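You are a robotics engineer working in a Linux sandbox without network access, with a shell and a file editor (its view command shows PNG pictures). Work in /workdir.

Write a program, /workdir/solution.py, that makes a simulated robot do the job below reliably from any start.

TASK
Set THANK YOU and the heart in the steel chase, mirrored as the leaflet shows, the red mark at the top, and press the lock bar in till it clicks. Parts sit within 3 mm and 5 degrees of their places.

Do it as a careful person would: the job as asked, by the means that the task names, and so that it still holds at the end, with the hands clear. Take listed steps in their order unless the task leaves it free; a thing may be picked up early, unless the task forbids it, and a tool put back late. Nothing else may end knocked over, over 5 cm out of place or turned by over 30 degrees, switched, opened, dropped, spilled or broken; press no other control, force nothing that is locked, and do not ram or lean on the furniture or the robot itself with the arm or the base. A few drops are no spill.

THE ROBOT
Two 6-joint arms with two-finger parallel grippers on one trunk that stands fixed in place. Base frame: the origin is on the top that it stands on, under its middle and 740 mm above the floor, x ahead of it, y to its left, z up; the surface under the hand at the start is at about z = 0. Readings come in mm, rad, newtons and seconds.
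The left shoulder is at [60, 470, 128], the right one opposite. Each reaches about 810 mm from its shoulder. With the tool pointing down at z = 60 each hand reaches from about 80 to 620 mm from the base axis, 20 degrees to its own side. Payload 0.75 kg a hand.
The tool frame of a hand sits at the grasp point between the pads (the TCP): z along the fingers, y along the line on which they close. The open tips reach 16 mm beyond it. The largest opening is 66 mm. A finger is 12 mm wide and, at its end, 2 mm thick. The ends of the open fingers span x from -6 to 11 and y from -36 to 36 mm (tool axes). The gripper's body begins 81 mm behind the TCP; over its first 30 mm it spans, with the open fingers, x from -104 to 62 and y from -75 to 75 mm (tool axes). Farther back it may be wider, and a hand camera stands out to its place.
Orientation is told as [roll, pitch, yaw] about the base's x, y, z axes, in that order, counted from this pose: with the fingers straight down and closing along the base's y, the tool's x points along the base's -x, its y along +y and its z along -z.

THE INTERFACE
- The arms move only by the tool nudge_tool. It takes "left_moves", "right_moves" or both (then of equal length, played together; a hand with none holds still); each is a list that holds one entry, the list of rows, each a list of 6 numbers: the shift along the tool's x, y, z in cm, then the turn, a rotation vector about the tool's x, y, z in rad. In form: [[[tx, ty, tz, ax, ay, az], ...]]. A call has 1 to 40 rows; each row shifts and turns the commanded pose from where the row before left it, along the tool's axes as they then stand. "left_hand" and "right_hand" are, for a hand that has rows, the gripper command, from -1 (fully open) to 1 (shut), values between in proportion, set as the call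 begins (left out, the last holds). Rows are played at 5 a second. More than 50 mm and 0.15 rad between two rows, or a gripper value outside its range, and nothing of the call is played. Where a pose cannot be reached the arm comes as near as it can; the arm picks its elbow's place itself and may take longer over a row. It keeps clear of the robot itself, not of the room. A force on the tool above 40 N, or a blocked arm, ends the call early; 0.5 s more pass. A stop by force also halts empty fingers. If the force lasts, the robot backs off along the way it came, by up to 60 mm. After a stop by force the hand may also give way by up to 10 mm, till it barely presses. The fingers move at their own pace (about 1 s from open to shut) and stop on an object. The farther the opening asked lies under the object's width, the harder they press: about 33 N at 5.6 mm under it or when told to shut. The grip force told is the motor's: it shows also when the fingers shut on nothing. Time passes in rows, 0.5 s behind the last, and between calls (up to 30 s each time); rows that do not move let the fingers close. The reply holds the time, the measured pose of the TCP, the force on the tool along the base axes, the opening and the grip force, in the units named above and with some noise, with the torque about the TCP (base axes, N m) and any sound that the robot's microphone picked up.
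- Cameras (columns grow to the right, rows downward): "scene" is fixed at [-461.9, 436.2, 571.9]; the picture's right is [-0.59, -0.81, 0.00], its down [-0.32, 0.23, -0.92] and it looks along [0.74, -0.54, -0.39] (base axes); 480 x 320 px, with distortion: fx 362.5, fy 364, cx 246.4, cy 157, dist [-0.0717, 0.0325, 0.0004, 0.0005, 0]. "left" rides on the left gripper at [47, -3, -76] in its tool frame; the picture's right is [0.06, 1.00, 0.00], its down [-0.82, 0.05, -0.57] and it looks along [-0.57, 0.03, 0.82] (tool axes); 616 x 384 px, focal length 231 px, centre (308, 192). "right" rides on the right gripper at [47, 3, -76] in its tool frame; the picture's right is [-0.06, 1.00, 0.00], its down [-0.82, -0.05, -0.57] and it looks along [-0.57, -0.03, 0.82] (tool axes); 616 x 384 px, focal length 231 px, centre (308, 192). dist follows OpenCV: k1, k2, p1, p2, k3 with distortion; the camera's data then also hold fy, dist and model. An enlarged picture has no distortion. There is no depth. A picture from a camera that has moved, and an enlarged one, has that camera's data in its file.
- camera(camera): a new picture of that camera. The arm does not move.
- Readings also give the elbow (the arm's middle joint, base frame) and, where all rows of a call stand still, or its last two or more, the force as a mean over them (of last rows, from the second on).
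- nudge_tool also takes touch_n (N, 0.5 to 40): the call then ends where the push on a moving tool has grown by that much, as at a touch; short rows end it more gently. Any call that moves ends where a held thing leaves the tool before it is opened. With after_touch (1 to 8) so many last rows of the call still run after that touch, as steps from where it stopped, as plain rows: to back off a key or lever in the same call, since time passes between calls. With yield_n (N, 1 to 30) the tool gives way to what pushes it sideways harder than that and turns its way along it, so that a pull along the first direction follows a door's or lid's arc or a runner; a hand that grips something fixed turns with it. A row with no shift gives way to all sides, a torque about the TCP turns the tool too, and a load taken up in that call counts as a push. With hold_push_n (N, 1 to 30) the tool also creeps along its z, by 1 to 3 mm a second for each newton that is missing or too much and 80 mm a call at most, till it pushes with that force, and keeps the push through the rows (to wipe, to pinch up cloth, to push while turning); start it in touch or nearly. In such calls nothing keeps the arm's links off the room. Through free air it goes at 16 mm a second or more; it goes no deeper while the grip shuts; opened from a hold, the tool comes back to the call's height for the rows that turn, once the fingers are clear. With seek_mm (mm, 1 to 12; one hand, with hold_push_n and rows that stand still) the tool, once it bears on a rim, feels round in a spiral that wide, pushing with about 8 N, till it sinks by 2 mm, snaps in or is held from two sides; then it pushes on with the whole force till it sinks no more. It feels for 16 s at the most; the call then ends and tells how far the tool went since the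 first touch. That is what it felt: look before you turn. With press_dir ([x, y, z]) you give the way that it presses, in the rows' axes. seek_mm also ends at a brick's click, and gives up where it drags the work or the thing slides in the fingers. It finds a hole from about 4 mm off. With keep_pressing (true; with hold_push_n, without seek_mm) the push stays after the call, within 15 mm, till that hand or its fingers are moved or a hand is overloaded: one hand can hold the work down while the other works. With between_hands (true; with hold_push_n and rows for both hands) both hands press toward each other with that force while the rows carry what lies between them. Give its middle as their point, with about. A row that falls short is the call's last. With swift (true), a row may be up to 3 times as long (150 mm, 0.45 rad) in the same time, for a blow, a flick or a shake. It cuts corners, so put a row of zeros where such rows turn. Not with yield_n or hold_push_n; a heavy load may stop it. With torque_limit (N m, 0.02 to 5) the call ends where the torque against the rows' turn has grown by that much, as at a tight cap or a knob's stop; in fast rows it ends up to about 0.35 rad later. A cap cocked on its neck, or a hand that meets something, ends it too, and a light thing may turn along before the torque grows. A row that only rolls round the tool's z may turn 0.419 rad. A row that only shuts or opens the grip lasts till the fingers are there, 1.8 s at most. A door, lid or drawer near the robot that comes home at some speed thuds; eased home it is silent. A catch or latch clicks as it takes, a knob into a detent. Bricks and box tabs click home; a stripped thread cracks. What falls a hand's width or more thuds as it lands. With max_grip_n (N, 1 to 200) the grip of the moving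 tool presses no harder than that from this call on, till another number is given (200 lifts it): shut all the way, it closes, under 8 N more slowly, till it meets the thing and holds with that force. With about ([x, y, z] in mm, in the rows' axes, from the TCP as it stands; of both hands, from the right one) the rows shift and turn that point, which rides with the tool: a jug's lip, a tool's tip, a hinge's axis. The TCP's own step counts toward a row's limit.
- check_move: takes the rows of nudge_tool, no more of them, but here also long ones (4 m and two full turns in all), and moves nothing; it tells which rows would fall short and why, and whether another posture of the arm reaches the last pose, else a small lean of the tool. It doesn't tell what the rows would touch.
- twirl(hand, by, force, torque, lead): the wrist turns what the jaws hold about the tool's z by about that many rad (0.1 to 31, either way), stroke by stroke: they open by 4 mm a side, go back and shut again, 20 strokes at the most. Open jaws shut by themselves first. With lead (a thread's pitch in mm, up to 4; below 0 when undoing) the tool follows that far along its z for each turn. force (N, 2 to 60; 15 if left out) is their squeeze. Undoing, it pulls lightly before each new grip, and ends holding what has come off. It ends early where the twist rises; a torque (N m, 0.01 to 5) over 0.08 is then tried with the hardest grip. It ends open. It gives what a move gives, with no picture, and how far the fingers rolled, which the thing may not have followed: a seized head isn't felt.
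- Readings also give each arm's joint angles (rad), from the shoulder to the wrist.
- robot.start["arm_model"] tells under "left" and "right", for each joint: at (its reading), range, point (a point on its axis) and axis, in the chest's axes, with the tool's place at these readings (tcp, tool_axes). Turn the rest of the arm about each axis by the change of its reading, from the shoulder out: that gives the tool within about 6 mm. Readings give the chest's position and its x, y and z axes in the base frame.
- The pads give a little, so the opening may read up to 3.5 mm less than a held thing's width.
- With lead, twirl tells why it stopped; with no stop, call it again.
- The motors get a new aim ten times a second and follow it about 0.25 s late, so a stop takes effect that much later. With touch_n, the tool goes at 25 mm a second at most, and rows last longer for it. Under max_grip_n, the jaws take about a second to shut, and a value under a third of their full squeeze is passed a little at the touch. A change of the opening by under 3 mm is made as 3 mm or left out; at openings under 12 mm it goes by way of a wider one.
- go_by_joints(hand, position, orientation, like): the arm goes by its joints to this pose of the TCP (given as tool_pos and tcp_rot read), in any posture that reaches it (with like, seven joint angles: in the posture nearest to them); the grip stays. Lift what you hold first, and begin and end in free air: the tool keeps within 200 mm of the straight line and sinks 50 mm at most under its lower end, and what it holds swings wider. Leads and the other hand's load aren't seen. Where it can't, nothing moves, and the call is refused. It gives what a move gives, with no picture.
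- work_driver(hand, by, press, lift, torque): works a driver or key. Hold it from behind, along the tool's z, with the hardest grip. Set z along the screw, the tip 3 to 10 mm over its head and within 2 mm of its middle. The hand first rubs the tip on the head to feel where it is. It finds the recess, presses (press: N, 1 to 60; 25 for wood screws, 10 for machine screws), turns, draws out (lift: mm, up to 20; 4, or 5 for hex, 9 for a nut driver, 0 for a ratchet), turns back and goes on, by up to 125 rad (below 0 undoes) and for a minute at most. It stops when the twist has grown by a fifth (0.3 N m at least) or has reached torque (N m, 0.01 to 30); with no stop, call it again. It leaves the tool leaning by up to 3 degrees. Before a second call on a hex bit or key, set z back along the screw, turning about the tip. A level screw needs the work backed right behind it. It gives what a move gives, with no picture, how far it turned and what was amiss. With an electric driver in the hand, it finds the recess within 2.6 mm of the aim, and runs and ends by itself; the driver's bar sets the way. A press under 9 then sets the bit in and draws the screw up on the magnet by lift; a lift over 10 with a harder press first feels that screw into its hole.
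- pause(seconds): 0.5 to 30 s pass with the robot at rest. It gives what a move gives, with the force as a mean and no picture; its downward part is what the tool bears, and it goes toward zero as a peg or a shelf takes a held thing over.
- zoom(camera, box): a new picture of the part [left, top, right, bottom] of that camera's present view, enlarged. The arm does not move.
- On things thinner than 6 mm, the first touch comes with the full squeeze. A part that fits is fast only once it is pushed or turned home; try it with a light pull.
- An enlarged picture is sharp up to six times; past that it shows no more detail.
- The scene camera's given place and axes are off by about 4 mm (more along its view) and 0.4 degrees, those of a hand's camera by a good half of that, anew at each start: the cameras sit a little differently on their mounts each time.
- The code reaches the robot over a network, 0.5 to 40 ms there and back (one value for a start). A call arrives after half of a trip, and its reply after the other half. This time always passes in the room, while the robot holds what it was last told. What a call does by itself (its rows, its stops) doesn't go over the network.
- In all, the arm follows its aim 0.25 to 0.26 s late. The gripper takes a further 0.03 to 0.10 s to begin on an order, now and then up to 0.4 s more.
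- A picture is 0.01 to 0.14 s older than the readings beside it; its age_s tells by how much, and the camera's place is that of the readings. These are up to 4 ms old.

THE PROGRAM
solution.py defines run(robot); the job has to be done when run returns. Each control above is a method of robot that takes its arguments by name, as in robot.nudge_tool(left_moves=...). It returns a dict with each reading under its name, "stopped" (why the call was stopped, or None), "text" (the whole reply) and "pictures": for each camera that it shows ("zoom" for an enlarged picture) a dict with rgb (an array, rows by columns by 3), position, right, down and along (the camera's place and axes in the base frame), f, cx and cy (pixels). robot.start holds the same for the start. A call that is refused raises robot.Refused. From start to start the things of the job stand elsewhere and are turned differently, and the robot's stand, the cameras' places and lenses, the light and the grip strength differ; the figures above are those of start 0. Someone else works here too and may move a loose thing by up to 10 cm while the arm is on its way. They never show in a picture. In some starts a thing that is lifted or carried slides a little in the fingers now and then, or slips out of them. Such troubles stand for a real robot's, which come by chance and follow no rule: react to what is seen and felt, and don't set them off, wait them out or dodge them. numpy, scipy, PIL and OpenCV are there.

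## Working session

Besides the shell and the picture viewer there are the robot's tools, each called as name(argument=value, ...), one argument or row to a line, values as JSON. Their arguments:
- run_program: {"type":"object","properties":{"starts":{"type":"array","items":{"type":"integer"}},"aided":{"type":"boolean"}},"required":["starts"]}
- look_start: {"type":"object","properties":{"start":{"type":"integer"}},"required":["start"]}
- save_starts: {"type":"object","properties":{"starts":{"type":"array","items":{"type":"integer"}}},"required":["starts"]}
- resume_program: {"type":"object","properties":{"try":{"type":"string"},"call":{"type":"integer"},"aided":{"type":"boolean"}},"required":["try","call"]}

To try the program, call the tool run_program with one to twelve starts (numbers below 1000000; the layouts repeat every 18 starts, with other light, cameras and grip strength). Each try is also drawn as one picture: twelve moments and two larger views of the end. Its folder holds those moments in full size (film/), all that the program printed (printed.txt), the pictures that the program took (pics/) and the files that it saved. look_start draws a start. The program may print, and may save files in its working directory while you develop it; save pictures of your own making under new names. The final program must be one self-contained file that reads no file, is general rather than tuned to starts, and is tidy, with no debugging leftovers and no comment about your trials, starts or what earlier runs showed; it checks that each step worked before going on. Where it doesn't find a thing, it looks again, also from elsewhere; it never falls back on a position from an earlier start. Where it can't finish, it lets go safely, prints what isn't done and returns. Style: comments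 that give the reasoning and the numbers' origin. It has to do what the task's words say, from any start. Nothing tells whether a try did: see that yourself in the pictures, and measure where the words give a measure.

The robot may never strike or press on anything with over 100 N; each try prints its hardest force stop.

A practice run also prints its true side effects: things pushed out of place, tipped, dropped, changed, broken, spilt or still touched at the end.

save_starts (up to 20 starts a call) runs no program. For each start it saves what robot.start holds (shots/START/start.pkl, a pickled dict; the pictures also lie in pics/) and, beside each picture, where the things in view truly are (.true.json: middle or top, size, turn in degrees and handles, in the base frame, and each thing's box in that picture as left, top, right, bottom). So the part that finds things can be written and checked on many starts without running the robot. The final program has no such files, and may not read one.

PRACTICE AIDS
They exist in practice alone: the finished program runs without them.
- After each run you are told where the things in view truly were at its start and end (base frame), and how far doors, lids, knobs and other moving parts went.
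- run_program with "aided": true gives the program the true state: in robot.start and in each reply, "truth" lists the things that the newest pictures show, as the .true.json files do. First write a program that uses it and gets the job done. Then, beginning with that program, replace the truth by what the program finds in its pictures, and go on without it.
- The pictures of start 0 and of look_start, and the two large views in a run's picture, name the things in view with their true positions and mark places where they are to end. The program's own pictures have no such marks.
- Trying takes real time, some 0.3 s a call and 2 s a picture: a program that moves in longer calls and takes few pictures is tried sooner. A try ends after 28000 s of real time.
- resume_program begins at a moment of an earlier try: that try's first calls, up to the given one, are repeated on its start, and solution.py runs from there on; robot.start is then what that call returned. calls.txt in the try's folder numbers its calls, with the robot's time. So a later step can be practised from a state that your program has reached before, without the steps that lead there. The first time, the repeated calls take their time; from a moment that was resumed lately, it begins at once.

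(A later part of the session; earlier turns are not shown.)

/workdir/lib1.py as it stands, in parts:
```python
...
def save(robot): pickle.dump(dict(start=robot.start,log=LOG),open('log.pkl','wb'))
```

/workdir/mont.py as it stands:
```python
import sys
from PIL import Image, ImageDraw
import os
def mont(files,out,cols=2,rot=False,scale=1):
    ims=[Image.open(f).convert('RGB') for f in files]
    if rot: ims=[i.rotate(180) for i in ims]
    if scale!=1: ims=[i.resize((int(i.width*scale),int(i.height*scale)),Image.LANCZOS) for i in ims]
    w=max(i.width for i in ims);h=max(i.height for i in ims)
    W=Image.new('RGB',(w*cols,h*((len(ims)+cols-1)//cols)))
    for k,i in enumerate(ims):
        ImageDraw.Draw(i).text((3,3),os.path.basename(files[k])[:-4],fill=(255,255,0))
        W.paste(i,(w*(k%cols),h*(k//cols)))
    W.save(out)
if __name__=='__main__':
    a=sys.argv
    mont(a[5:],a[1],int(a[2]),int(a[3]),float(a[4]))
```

```bash
cd /workdir && f=""; for s in 300 301 302 303 304 305 306 307 308 309 310 311; do l=$(ls runs/040_start$s/pics/*.png | tail -1); cp $l /tmp/end_$s.png; f="$f /tmp/end_$s.png"; done; python3 mont.py /tmp/ends040.png 3 0 0.8 $f; sed -n 1555,1905p solution.py
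```

```text
# ----------------------------------------------------------------------------
# The job.
# ----------------------------------------------------------------------------

class Job(Bench):
    """Sets the parts one by one, each step chosen from what was last seen and felt."""

    def __init__(self, robot):
        super().__init__(robot)
        self.presses = 0                    # on the lock bar since it was last taken
        self.evicted = set()                # parts that have to come out of their places again

    @property
    def due(self):
        return next((part for part in PARTS if part not in self.set), None)

    def plan(self, part, holds, rest):
        """Straight into the chase if the part is due and that is easy, else upright onto a stage.

        rest is how the part lies. If no hand can stand it up from there, it is first laid on its
        side elsewhere.
        """
        things = self.fixtures + self.things(part)
        around = [thing for thing in things if thing[0] is not CHASE and thing[0] not in self.set]
        stages = self.fixtures[1][1] @ STAGES
        every = [(0, arm, grasp) for arm in self.arms for grasp in grasps_of(part)]
        ready = part is self.due and not self.touched and set(self.blockers()) <= {part}
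        plan = plan_direct(part, holds if ready else [], self.chase, around)
        if plan.cost > 5:
            finals = [plan_direct(part, [hold], self.chase, self.fixtures)[:3] for hold in every]
            staged = plan_staged(part, holds, np.eye(4), [hold for hold in finals if hold[0] < 12],
                                 stages, things)
            plan = plan if plan.cost < staged.cost + 3 else staged
        if plan.cost > 12 and rest[2, 2] < 0.5:
            face_down = rest[2, 2] < -0.5
            for side in frame(turn(90 * DEG * np.array([X, -X, Y, -Y]))) if face_down else [rest]:
                slanted = [hold for hold in every
                           if max(lean_of(hold[2]), lean_of(side @ hold[2])) < 50 * DEG]
                laid = plan_staged(part, holds, side, slanted, stages, things)
                plan = min(plan, laid._replace(cost=laid.cost + 6), key=lambda plan: plan.cost)
        return plan

    def plan_pick(self, part, play, shallow, change=0.3):
        """The plan for a loose part, with the fingers play mm wider than it as they come down.

        change is the cost of bringing in the other arm.
        """
        pose, holds = self.loose[part], []
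        # Heights are 3 mm unsure from afar; what counts is the hand's height over the part's foot.
        sunk = min(room(apply(pose, part.corners), self.fixtures), 0)
        things = [(shape, shift(sunk * Z) @ at) for shape, at in self.fixtures] + self.things(part)
        for grasp in grasps_of(part, shallow):
            for arm in self.arms * int(lean_of(pose @ grasp) < 70 * DEG):
                cost = effort(arm, (pose @ grasp)[None], grasp_width(part, grasp) + play, things)[0]
                if cost < np.inf:
                    holds.append((cost + change * (arm is not self.working), arm, grasp))
        return self.plan(part, holds, frame(levelled(part, pose)[:3, :3]))

    def blockers(self):
        """Loose parts that lie in or on the chase."""
        cavity = [(Shape("cavity", [((-60, -54, 0), (60, 54, 99))], 1), self.chase)]
        return [part for part, pose in self.loose.items()
                if room(apply(pose, part.edges[:, :3]), cavity) < 0]

    def choose(self):
        """The part to take next, with its plan, the fingers' play and whether they hold shallow.

        That is the part that is due, unless another lies in the chase or hems it in.
        """
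        parts = self.blockers() or [self.due]
        for part in parts + neighbours(parts[0], self.loose[parts[0]], self.loose.items()):
            for play, shallow in ((14, False), (7, False), (14, True), (9, True)):
                plan = self.plan_pick(part, play, shallow)
                if plan.arm:
                    return part, plan, play, shallow
        return parts[0], NO_PLAN, 9, True

    def evict(self, part):
        """Count a set part as loose, so that it is taken out."""
        self.loose[part] = self.chase @ self.set.pop(part)
        self.evicted.add(part)

    def make_room(self, part):
        """Have the nearest block or the lock bar taken out; the spacer offers no hold once home."""
        near = [other for other in neighbours(part, self.loose[part], self.forme(self.chase))
                if other is not SPACER]
        if not near:
            raise Unfinished(f"no hand can take the {part.name} from where it lies")
        self.evict(near[0])

    def pick(self):
        """Take the next part, unless a closer look shows that it has to be planned anew."""
        part, plan, play, shallow = self.choose()
        arm = plan.arm
        aimed = self.loose[part] @ plan.grasp if arm else None
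        if not self.look_closely(part, arm, aimed):
            if arm:
                arm.shun(aimed)
        elif near_place(part, inv(self.chase) @ self.loose[part]) and part not in self.evicted:
            self.set[part] = inv(self.chase) @ self.loose.pop(part)
        else:
            plan = self.plan_pick(part, play, shallow, change=2)
            if not (arm or plan.arm):
                self.make_room(part)
            elif plan.arm is arm and norm(gap(aimed, self.loose[part] @ plan.grasp)[:3]) < 40:
                if not self.take(part, arm, plan.grasp, play):
                    arm.shun(self.loose[part] @ plan.grasp)

    def take(self, part, arm, grasp, play):
        """Come down round the part, shut the fingers and lift it; tells whether that worked."""
        width = grasp_width(part, grasp)
        self.travel(arm, shift(22 * Z) @ self.loose[part] @ grasp, opening=width + play, within=3)
        # A last look, with the fingertips just over the part: it may have been moved.
        fit = track(arm.picture(), part, self.loose[part], spread(2, 2), self.things(part))
        if fit.score < 0.5:
            return False
        self.loose[part], tool = fit.pose, fit.pose @ grasp
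        arm.arrive(shift(17 * Z) @ tool, within=play / 8)
        arm.go(tool, pace=8)
        if norm(gap(arm.pose, tool)[:3]) > 5:           # a finger has met something
            return False
        arm.arrive(tool)
        arm.grip(0)
        if abs(arm.opening - width) > 4:
            arm.grip(max(width, arm.opening) + play)
            return False
        self.held, self.grasp = part, inv(self.loose.pop(part)) @ arm.pose
        self.presses, self.evicted = 0, self.evicted - {part}
        arm.go(shift(20 * Z) @ arm.aim, pace=10)
        return True

    def feel_held(self):
        """Whether the fingers still stand as wide as the held part; the pads give up to 3.5 mm."""
        return abs(self.working.opening - grasp_width(self.held, self.grasp)) < 4

    def see_held(self, arm):
        """Measure the grasp anew; returns the picture, and whether the part had slid far."""
        if not self.feel_held():
            raise Halted("the part has left the fingers")
        pic, before = arm.picture(), self.grasp
        tool = pic.pose @ inv(arm.mount())
        for mm, deg in ((2, 3), (5, 15)):
            cov = spread((mm, 1, mm), (1.5, deg, 2), tool[:3, :3])
            fit = track(pic, self.held, tool @ inv(before), cov)
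            if fit.score > 0.55:
                self.grasp = inv(fit.pose) @ tool
                break
        step = gap(inv(before), inv(self.grasp))
        return pic, norm(step[:3]) > 4 or norm(step[3:]) > 5 * DEG

    def release(self, arm, play):
        """Open by play mm and draw the fingers out; returns the part's pose as it was let go."""
        pose, opening = arm.pose @ inv(self.grasp), arm.opening + play
        self.held = None
        arm.grip(opening)
        arm.go(arm.aim @ shift(-30 * Z), pace=15)
        return pose

    def deliver(self):
        """Take the held part to the chase, or to a stage where it can be taken better."""
        arm, part = self.working, self.held
        for later in PARTS[PARTS.index(part) + 1:]:     # a gap between set parts is too tight
            if part is self.due and later in self.set and later is not SPACER:
                self.evict(later)
        rest = frame(levelled(part, arm.pose @ inv(self.grasp))[:3, :3])
        plan = self.plan(part, [(0, arm, self.grasp)], rest)
        if plan.final:
            self.set_in(arm, plan.goal)
        elif plan.cost < np.inf:
            self.travel(arm, shift(14 * Z) @ plan.goal @ self.grasp, within=3)
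            pic, slid = self.see_held(arm)
            self.notice(pic)
            if not slid and room(apply(plan.goal, part.edges[:, :3]), self.things()) > 8:
                self.put_down(arm)
        else:
            self.put_down(arm)

    def put_down(self, arm):
        """Lower the held part to 1.5 mm over what is under it, and let go."""
        part, drops = self.held, np.arange(0, 150, 0.5)
        poses = shift(np.outer(-drops, Z)) @ arm.aim
        points = np.vstack([apply(inv(self.grasp), np.vstack([part.corners, part.edges[::3, :3]])),
                            hand_points(arm.opening)])
        free = room(apply(poses, points), self.fixtures + self.things())
        arm.arrive(poses[np.argmax(free < 1.5)], pace=8)
        self.loose[part] = levelled(part, self.release(arm, 12))

    def way_in(self, part):
        """Offsets from the part's place (x, y, z in mm and a tilt about y) that lead it home.

        The arm is too soft to hit gaps of 1 mm, so the part comes down 4 mm short and is pushed
        against its neighbours, 2.5 mm beyond where it meets them. The first offset is free.
        """
        misfits = [np.zeros(6)] + [misfit(*entry) for entry in self.set.items()]
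        x, y = np.min(misfits, axis=0)[:2] - 4
        push = 1.2 + 2.5        # a row that is pushed home stands 1.2 mm beyond its place
        # A bar goes in one end first, and stays tilted till that end is well under the rim.
        if part is SPACER:      # the fingers need 13 mm between it and the row
            return [(-3.5, y - 9, 10, 5), (3, y - 9, 10, 5), (3, y - 9, 4, 3), (2, y - 9, -0.5, 0)]
        if part is LOCK:        # it first meets the row over the rim
            return [(-3.5, y, 18, 4), (-3.5, push, 18, 4), (-3.5, push, 9.5, 5), (3, push, 9.5, 5),
                    (3, push, 5, 3), (2, 2.5, 0.5, 0)]
        if part.name in ("K", "heart"):     # the last of a row meets its neighbour over the rim
            return [(x, y, 16, 0), (push, y, 16, 0), (push, y, 2.5, 0), (push, push, 2.5, 0),
                    (2.5, 2.5, -0.5, 0)]
        return [(x, y, 3, 0), (push, push, 3, 0), (2.5, 2.5, -0.5, 0)]

    def set_in(self, arm, place):
        """Measure grasp and chase from just above, and lead the part in."""
        def tool_at(x, y, z, tilt):
            pose = shift(place[:3, 3] + (x, y, z)) @ spin(Y, tilt * DEG) @ frame(place[:3, :3])
            return self.chase @ pose @ self.grasp

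        part, way = self.held, self.way_in(self.held)
        x, y, _, tilt = way[0]
        for again in (False, True):
            self.travel(arm, tool_at(x, y, FACE + 12, tilt), within=3)
            pic, slid = self.see_held(arm)
            if slid:
                return
            self.calibration.loosen_chase(0.3, 0.1)
            if self.calibration.see_chase(arm, pic, self.things(CHASE) + self.load(pic)) or again:
                break
            self.see_forme()
        arm.arrive(tool_at(x, y, FACE + 6, tilt))
        self.touched = True
        for i, (x, y, z, tilt) in enumerate(way):
            if arm.bear_down(tool_at(x, y, z, tilt), pace=3 if i else 8) > 4.5:
                self.see_held(arm)      # it may only have slid down in the fingers
            high = gap(tool_at(x, y, z, tilt), arm.pose)[2]
            if high > 4.5:              # it stands on the rim or a neighbour
                # Sideways first: lifted along a neighbour, it would draw that out too.
                eased = tool_at(min(x, -1), min(y, -1), z + high + 3, tilt)
                arm.go(eased, shift(30 * Z) @ eased, pace=10)
                arm.shun(eased)
                return
        self.set[part] = inv(self.chase) @ self.release(arm, 7)

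    def fingertips(self, point):
        """The arm and tool pose that put the fingertips there, upright and side by side along x."""
        rots = self.chase[:3, :3] @ turn(np.outer((90 * DEG, -90 * DEG), Z)) @ TOOL_DOWN
        tools = frame(rots, apply(self.chase, [point]) - rots @ TIP)
        return min(((effort(arm, tool[None], 40, self.fixtures)[0], arm, tool)
                    for arm in self.arms for tool in tools), key=lambda way: way[0])[1:]

    def push_spacer(self):
        """Two fingertips 40 mm apart keep it square as they push it and the row above it home."""
        # The fingers' narrow sides meet the spacer's edge 7 mm from the middle of their tips.
        arm, touch = self.fingertips(self.set[SPACER][:3, 3] + (0, -9 - 7, 7))
        along, way = self.chase[:3, 1], 1 - misfit(SPACER, self.set[SPACER])[1]
        self.travel(arm, shift(22 * Z - 5 * along) @ touch, opening=40)
        arm.arrive(shift(-5 * along) @ touch, pace=10)
        arm.go(shift((way + 4) * along) @ touch, pace=4)
        self.set[SPACER], self.touched = shift(way * Y) @ self.set[SPACER], True
        back = shift((way - 5) * along) @ touch
        arm.go(back, shift(30 * Z) @ back, pace=15)

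    def press_lock(self):
        """Press on the handle, harder and harder till the catch is heard."""
        arm, touch = self.fingertips(self.set[LOCK][:3, 3] + LOCK.size[2] * Z)
        self.travel(arm, shift(16 * Z) @ touch, opening=14)
        arm.go(shift(4 * Z) @ touch, pace=5)
        for newtons in (12, 20, 30):
            if not self.clicked:
                arm.press(hold_push_n=newtons)
        if not self.clicked:        # beyond 30 N only the command's depth presses; 40 N stop it
            arm.press(depth=20)
        self.presses, self.touched = self.presses + 1, True

    @property
    def clicked(self):
        """Whether the lock bar's catch has been heard; after that, nothing may be pulled at."""
        return any(arm.clicked for arm in self.arms)

    def recover(self):
        """After a stop: feel whether the part is still held; if not, it lies somewhere below."""
        arm, self.touched = self.working, True
        if self.held:
            self.near = arm.pose[:3, 3] * (1, 1, 0) + 20 * Z
            arm.play([], rest=5)
            if not self.feel_held():
                self.held = None
            elif self.clicked and self.held is LOCK:
                self.set[LOCK] = inv(self.chase) @ self.release(arm, 7)

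    def step(self):
        """Do the next thing; returns True when there is nothing more to do."""
        if not self.calibrated:
            self.get_bearings()
        elif self.held:
            self.deliver()
        elif self.touched:
            self.check()
        elif self.clicked:
            return True
        elif self.missing:
            self.locate()
        elif SPACER in self.set and stands_free(self.set[SPACER]):
            self.push_spacer()
        elif self.due:
            self.pick()
        elif self.presses < 2:
            self.press_lock()
        else:
            self.evict(LOCK)
        return False

    def work(self):
        """Step on till the job is done, and take stock after each move that was cut short."""
        halted = False
        for _ in range(200):        # a part takes 3 steps, and up to 3 more for each new grasp
            try:
                if halted:
                    self.recover()
                halted = False
                if self.step():
                    return
            except Halted:
                halted = True
        raise Unfinished("too many attempts")

    def withdraw(self):
        """Put down what is held and take the hands out of the way."""
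        for _ in range(3):
            try:
                if self.held:
                    self.put_down(self.working)
                if self.working:
                    self.park(self.working)
                return
            except (Halted, Unfinished):
                continue

    def undone(self):
        """What the last look didn't find within the task's 3 mm and 5 degrees, and the click."""
        steps = {part: misfit(part, pose) for part, pose in self.set.items()}
        return ([f"the {part.name} isn't seen at its place" for part in PARTS if part not in steps
                 or norm(steps[part][:2]) > 3 or norm(steps[part][3:]) > 5 * DEG]
                + ["the lock bar hasn't clicked"] * (not self.clicked))


def run(robot):
    job = Job(robot)
    try:
        job.work()
    except Exception as reason:     # whatever it is, the hands still have to let go and clear off
        print(f"Stopped ({type(reason).__name__}): {reason}")
    job.withdraw()
    undone = "; ".join(job.undone())
    print(f"Not done: {undone}." if undone else "The type is set and the lock bar has clicked.")
```

View /tmp/ends040.png

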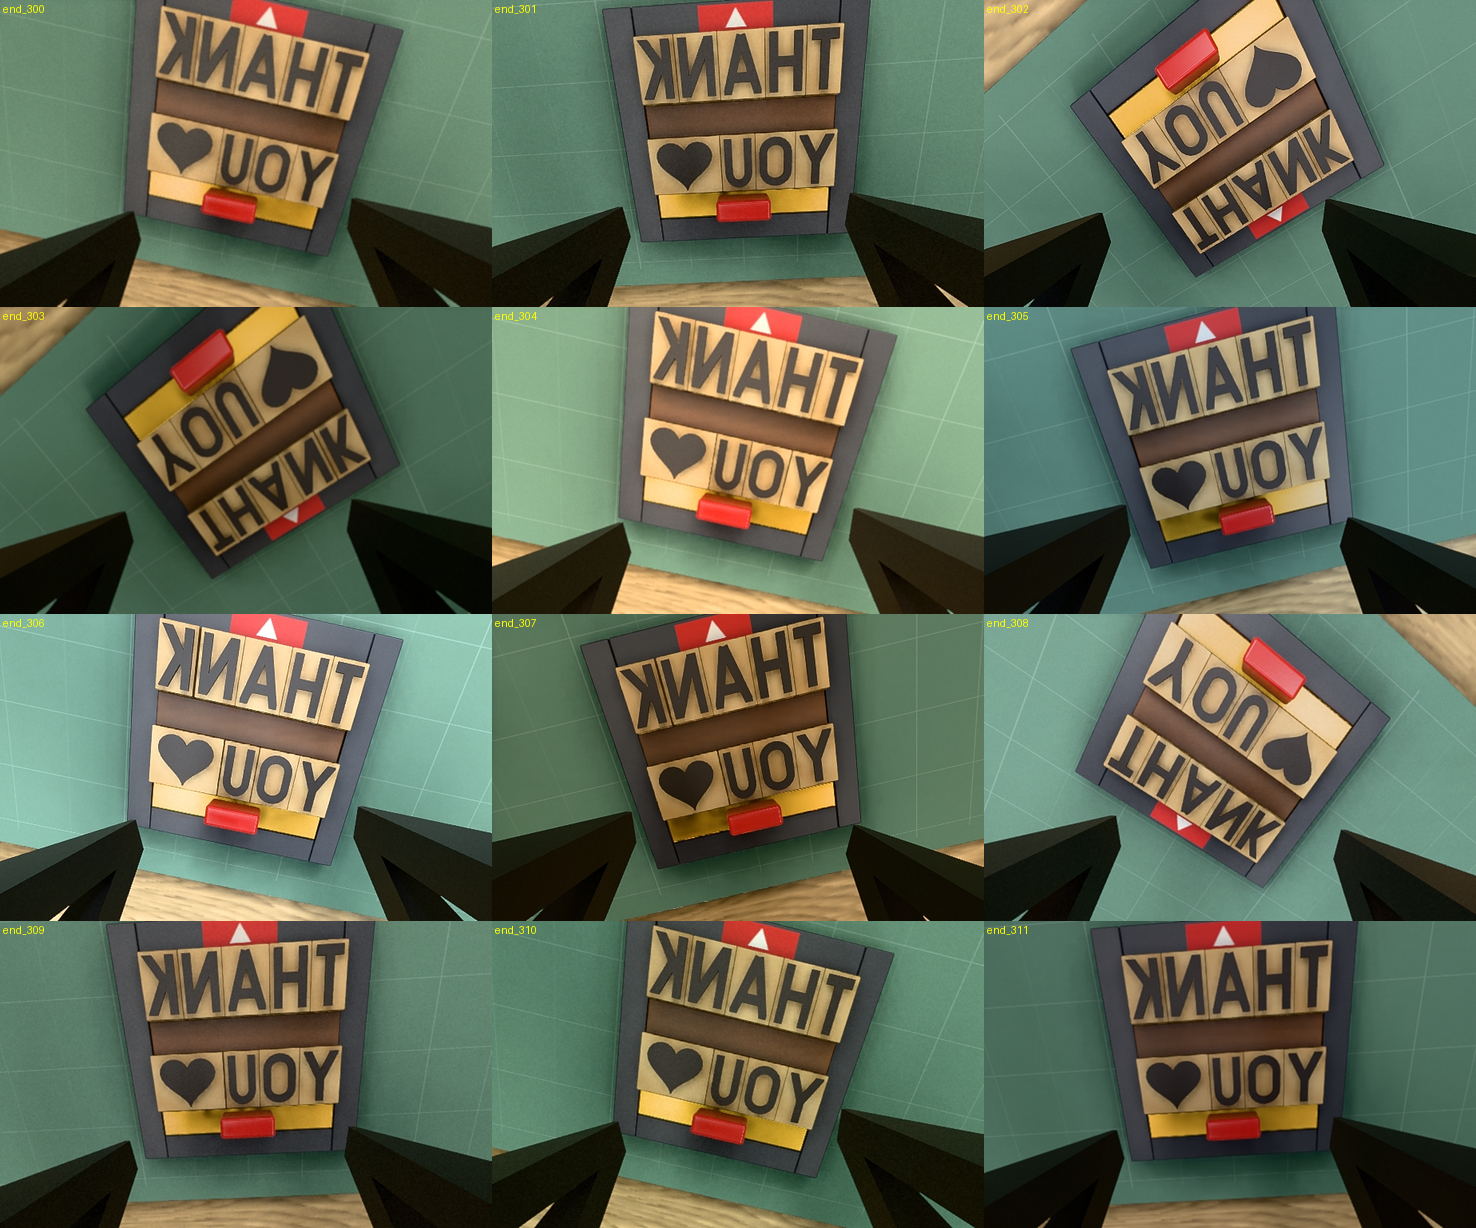

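```bash
cd /workdir && python3 - <<'E'
import glob,os
from PIL import Image, ImageDraw
for s in range(300,312):
    fs=sorted(glob.glob(f'runs/040_start{s}/pics/*.png'))
    fs=[f for f in fs if 'scene' not in f][16:]
    w,h=192,120
    cols=10
    W=Image.new('RGB',(w*cols,h*((len(fs)+cols-1)//cols)))
    for k,f in enumerate(fs):
        i=Image.open(f).convert('RGB')
        if 'zoom' not in f:
            i=i.crop((148,90,468,290))
        i=i.resize((w,h),Image.LANCZOS)
        ImageDraw.Draw(i).text((2,2),os.path.basename(f)[:5],fill=(255,255,0))
        W.paste(i,(w*(k%cols),h*(k//cols)))
    W.save(f'/tmp/seq_{s}.png')
E
```

```text
(no output)
```

View /tmp/seq_309.png

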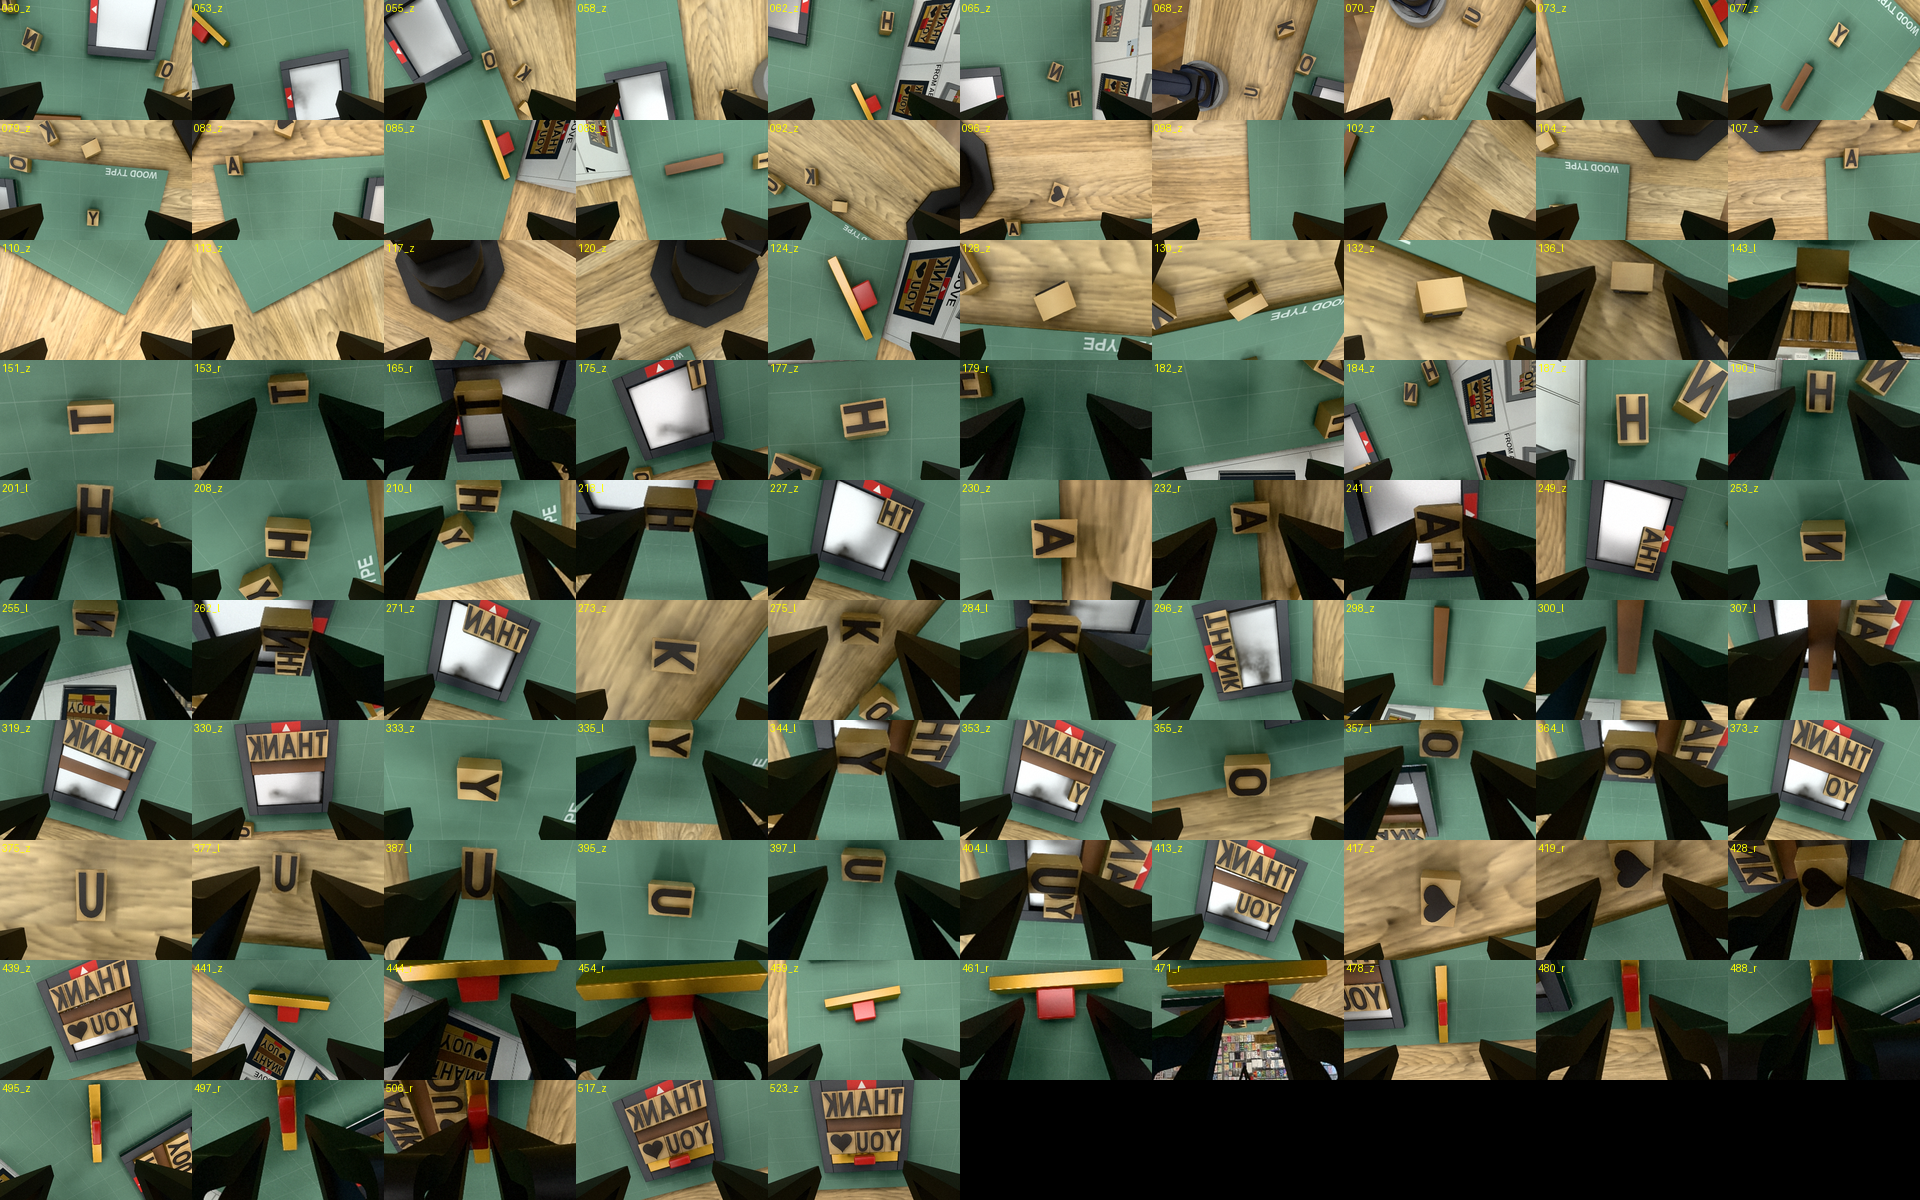

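View /tmp/seq_308.png

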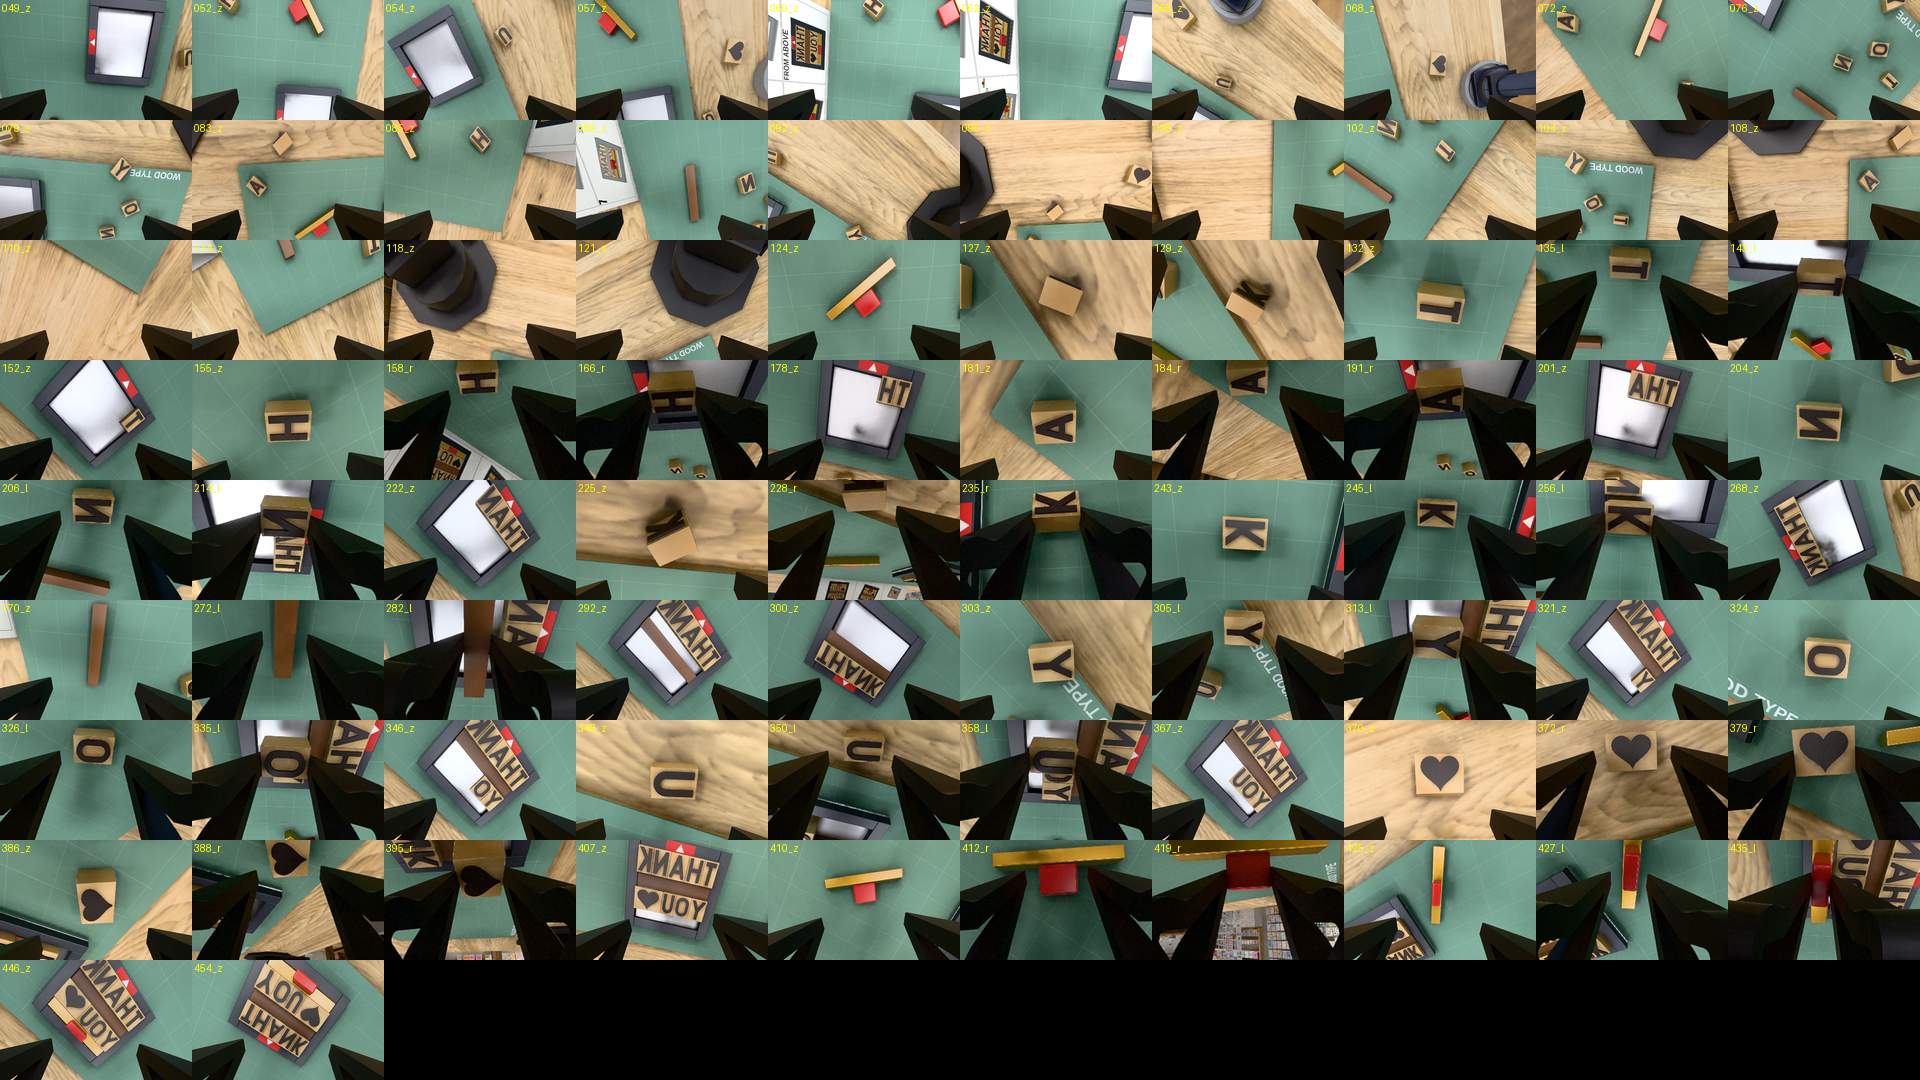

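```bash
cd /workdir && python3 - <<'E'
import glob,os
from PIL import Image, ImageDraw
def strip(s):
    fs=sorted(glob.glob(f'runs/040_start{s}/pics/*.png'))
    fs=[f for f in fs if 'scene' not in f][28:]
    w,h=160,100
    cols=12
    W=Image.new('RGB',(w*cols,h*((len(fs)+cols-1)//cols)+8),(255,255,255))
    for k,f in enumerate(fs):
        i=Image.open(f).convert('RGB')
        if 'zoom' not in f:
            i=i.crop((148,90,468,290))
        i=i.resize((w,h),Image.LANCZOS)
        ImageDraw.Draw(i).text((2,2),f'{s} '+os.path.basename(f)[:5],fill=(255,255,0))
        W.paste(i,(w*(k%cols),h*(k//cols)))
    return W
for n,g in enumerate([(300,301,302),(303,304),(305,306,307),(310,311)]):
    ims=[strip(s) for s in g]
    W=Image.new('RGB',(1920,sum(i.height for i in ims)))
    y=0
    for i in ims: W.paste(i,(0,y)); y+=i.height
    W.save(f'/tmp/grp_{n}.png')
E
```

```text
(no output)
```

View /tmp/grp_0.png

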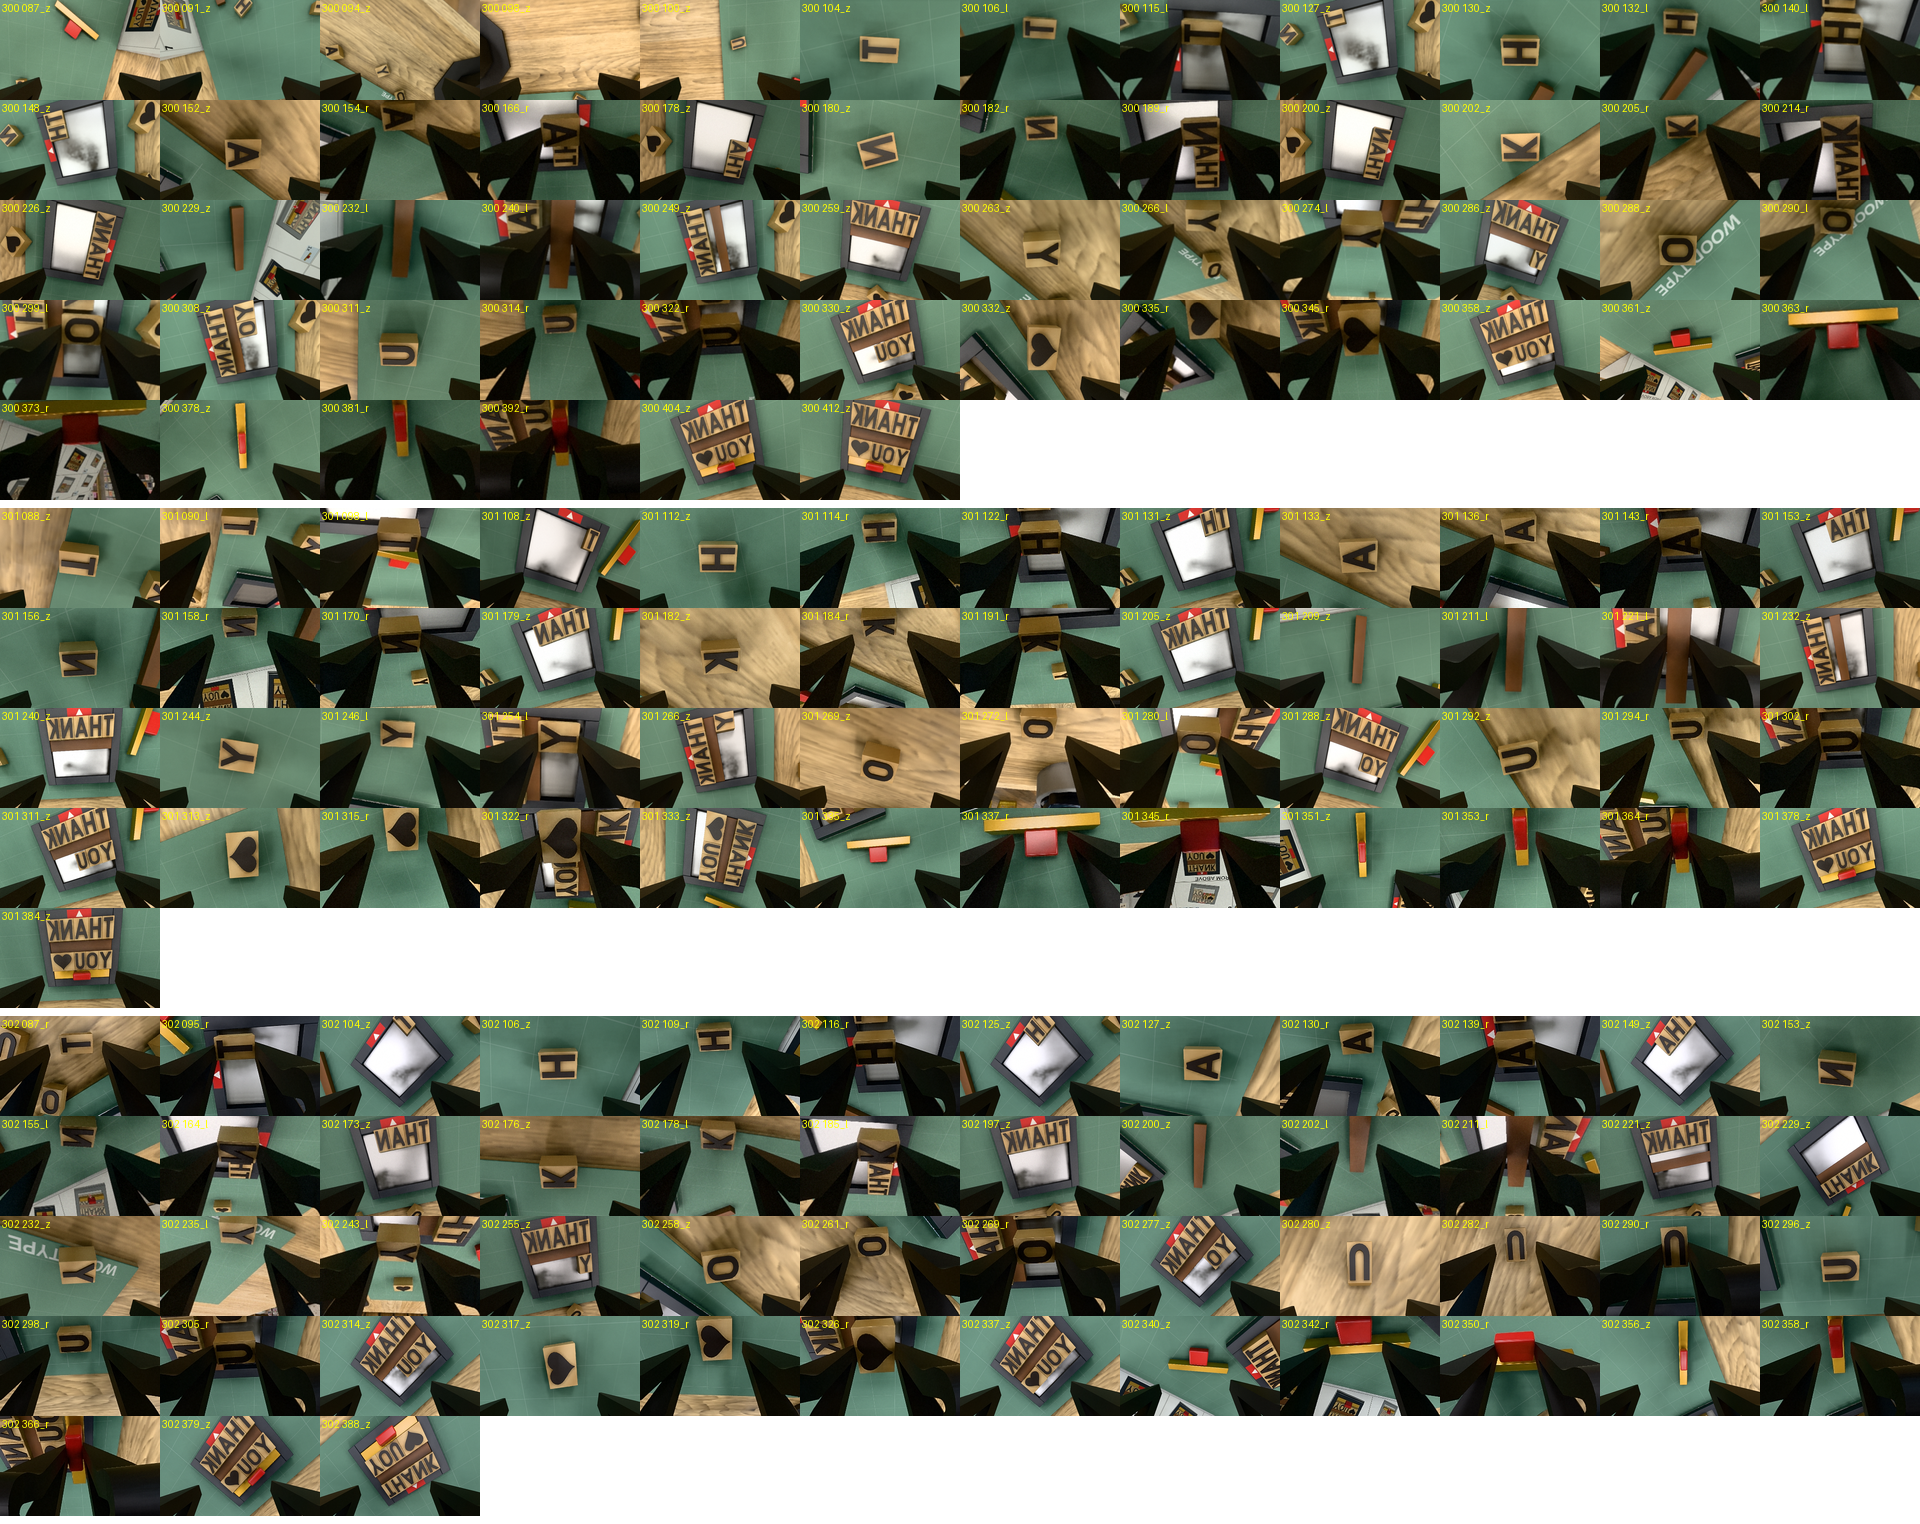

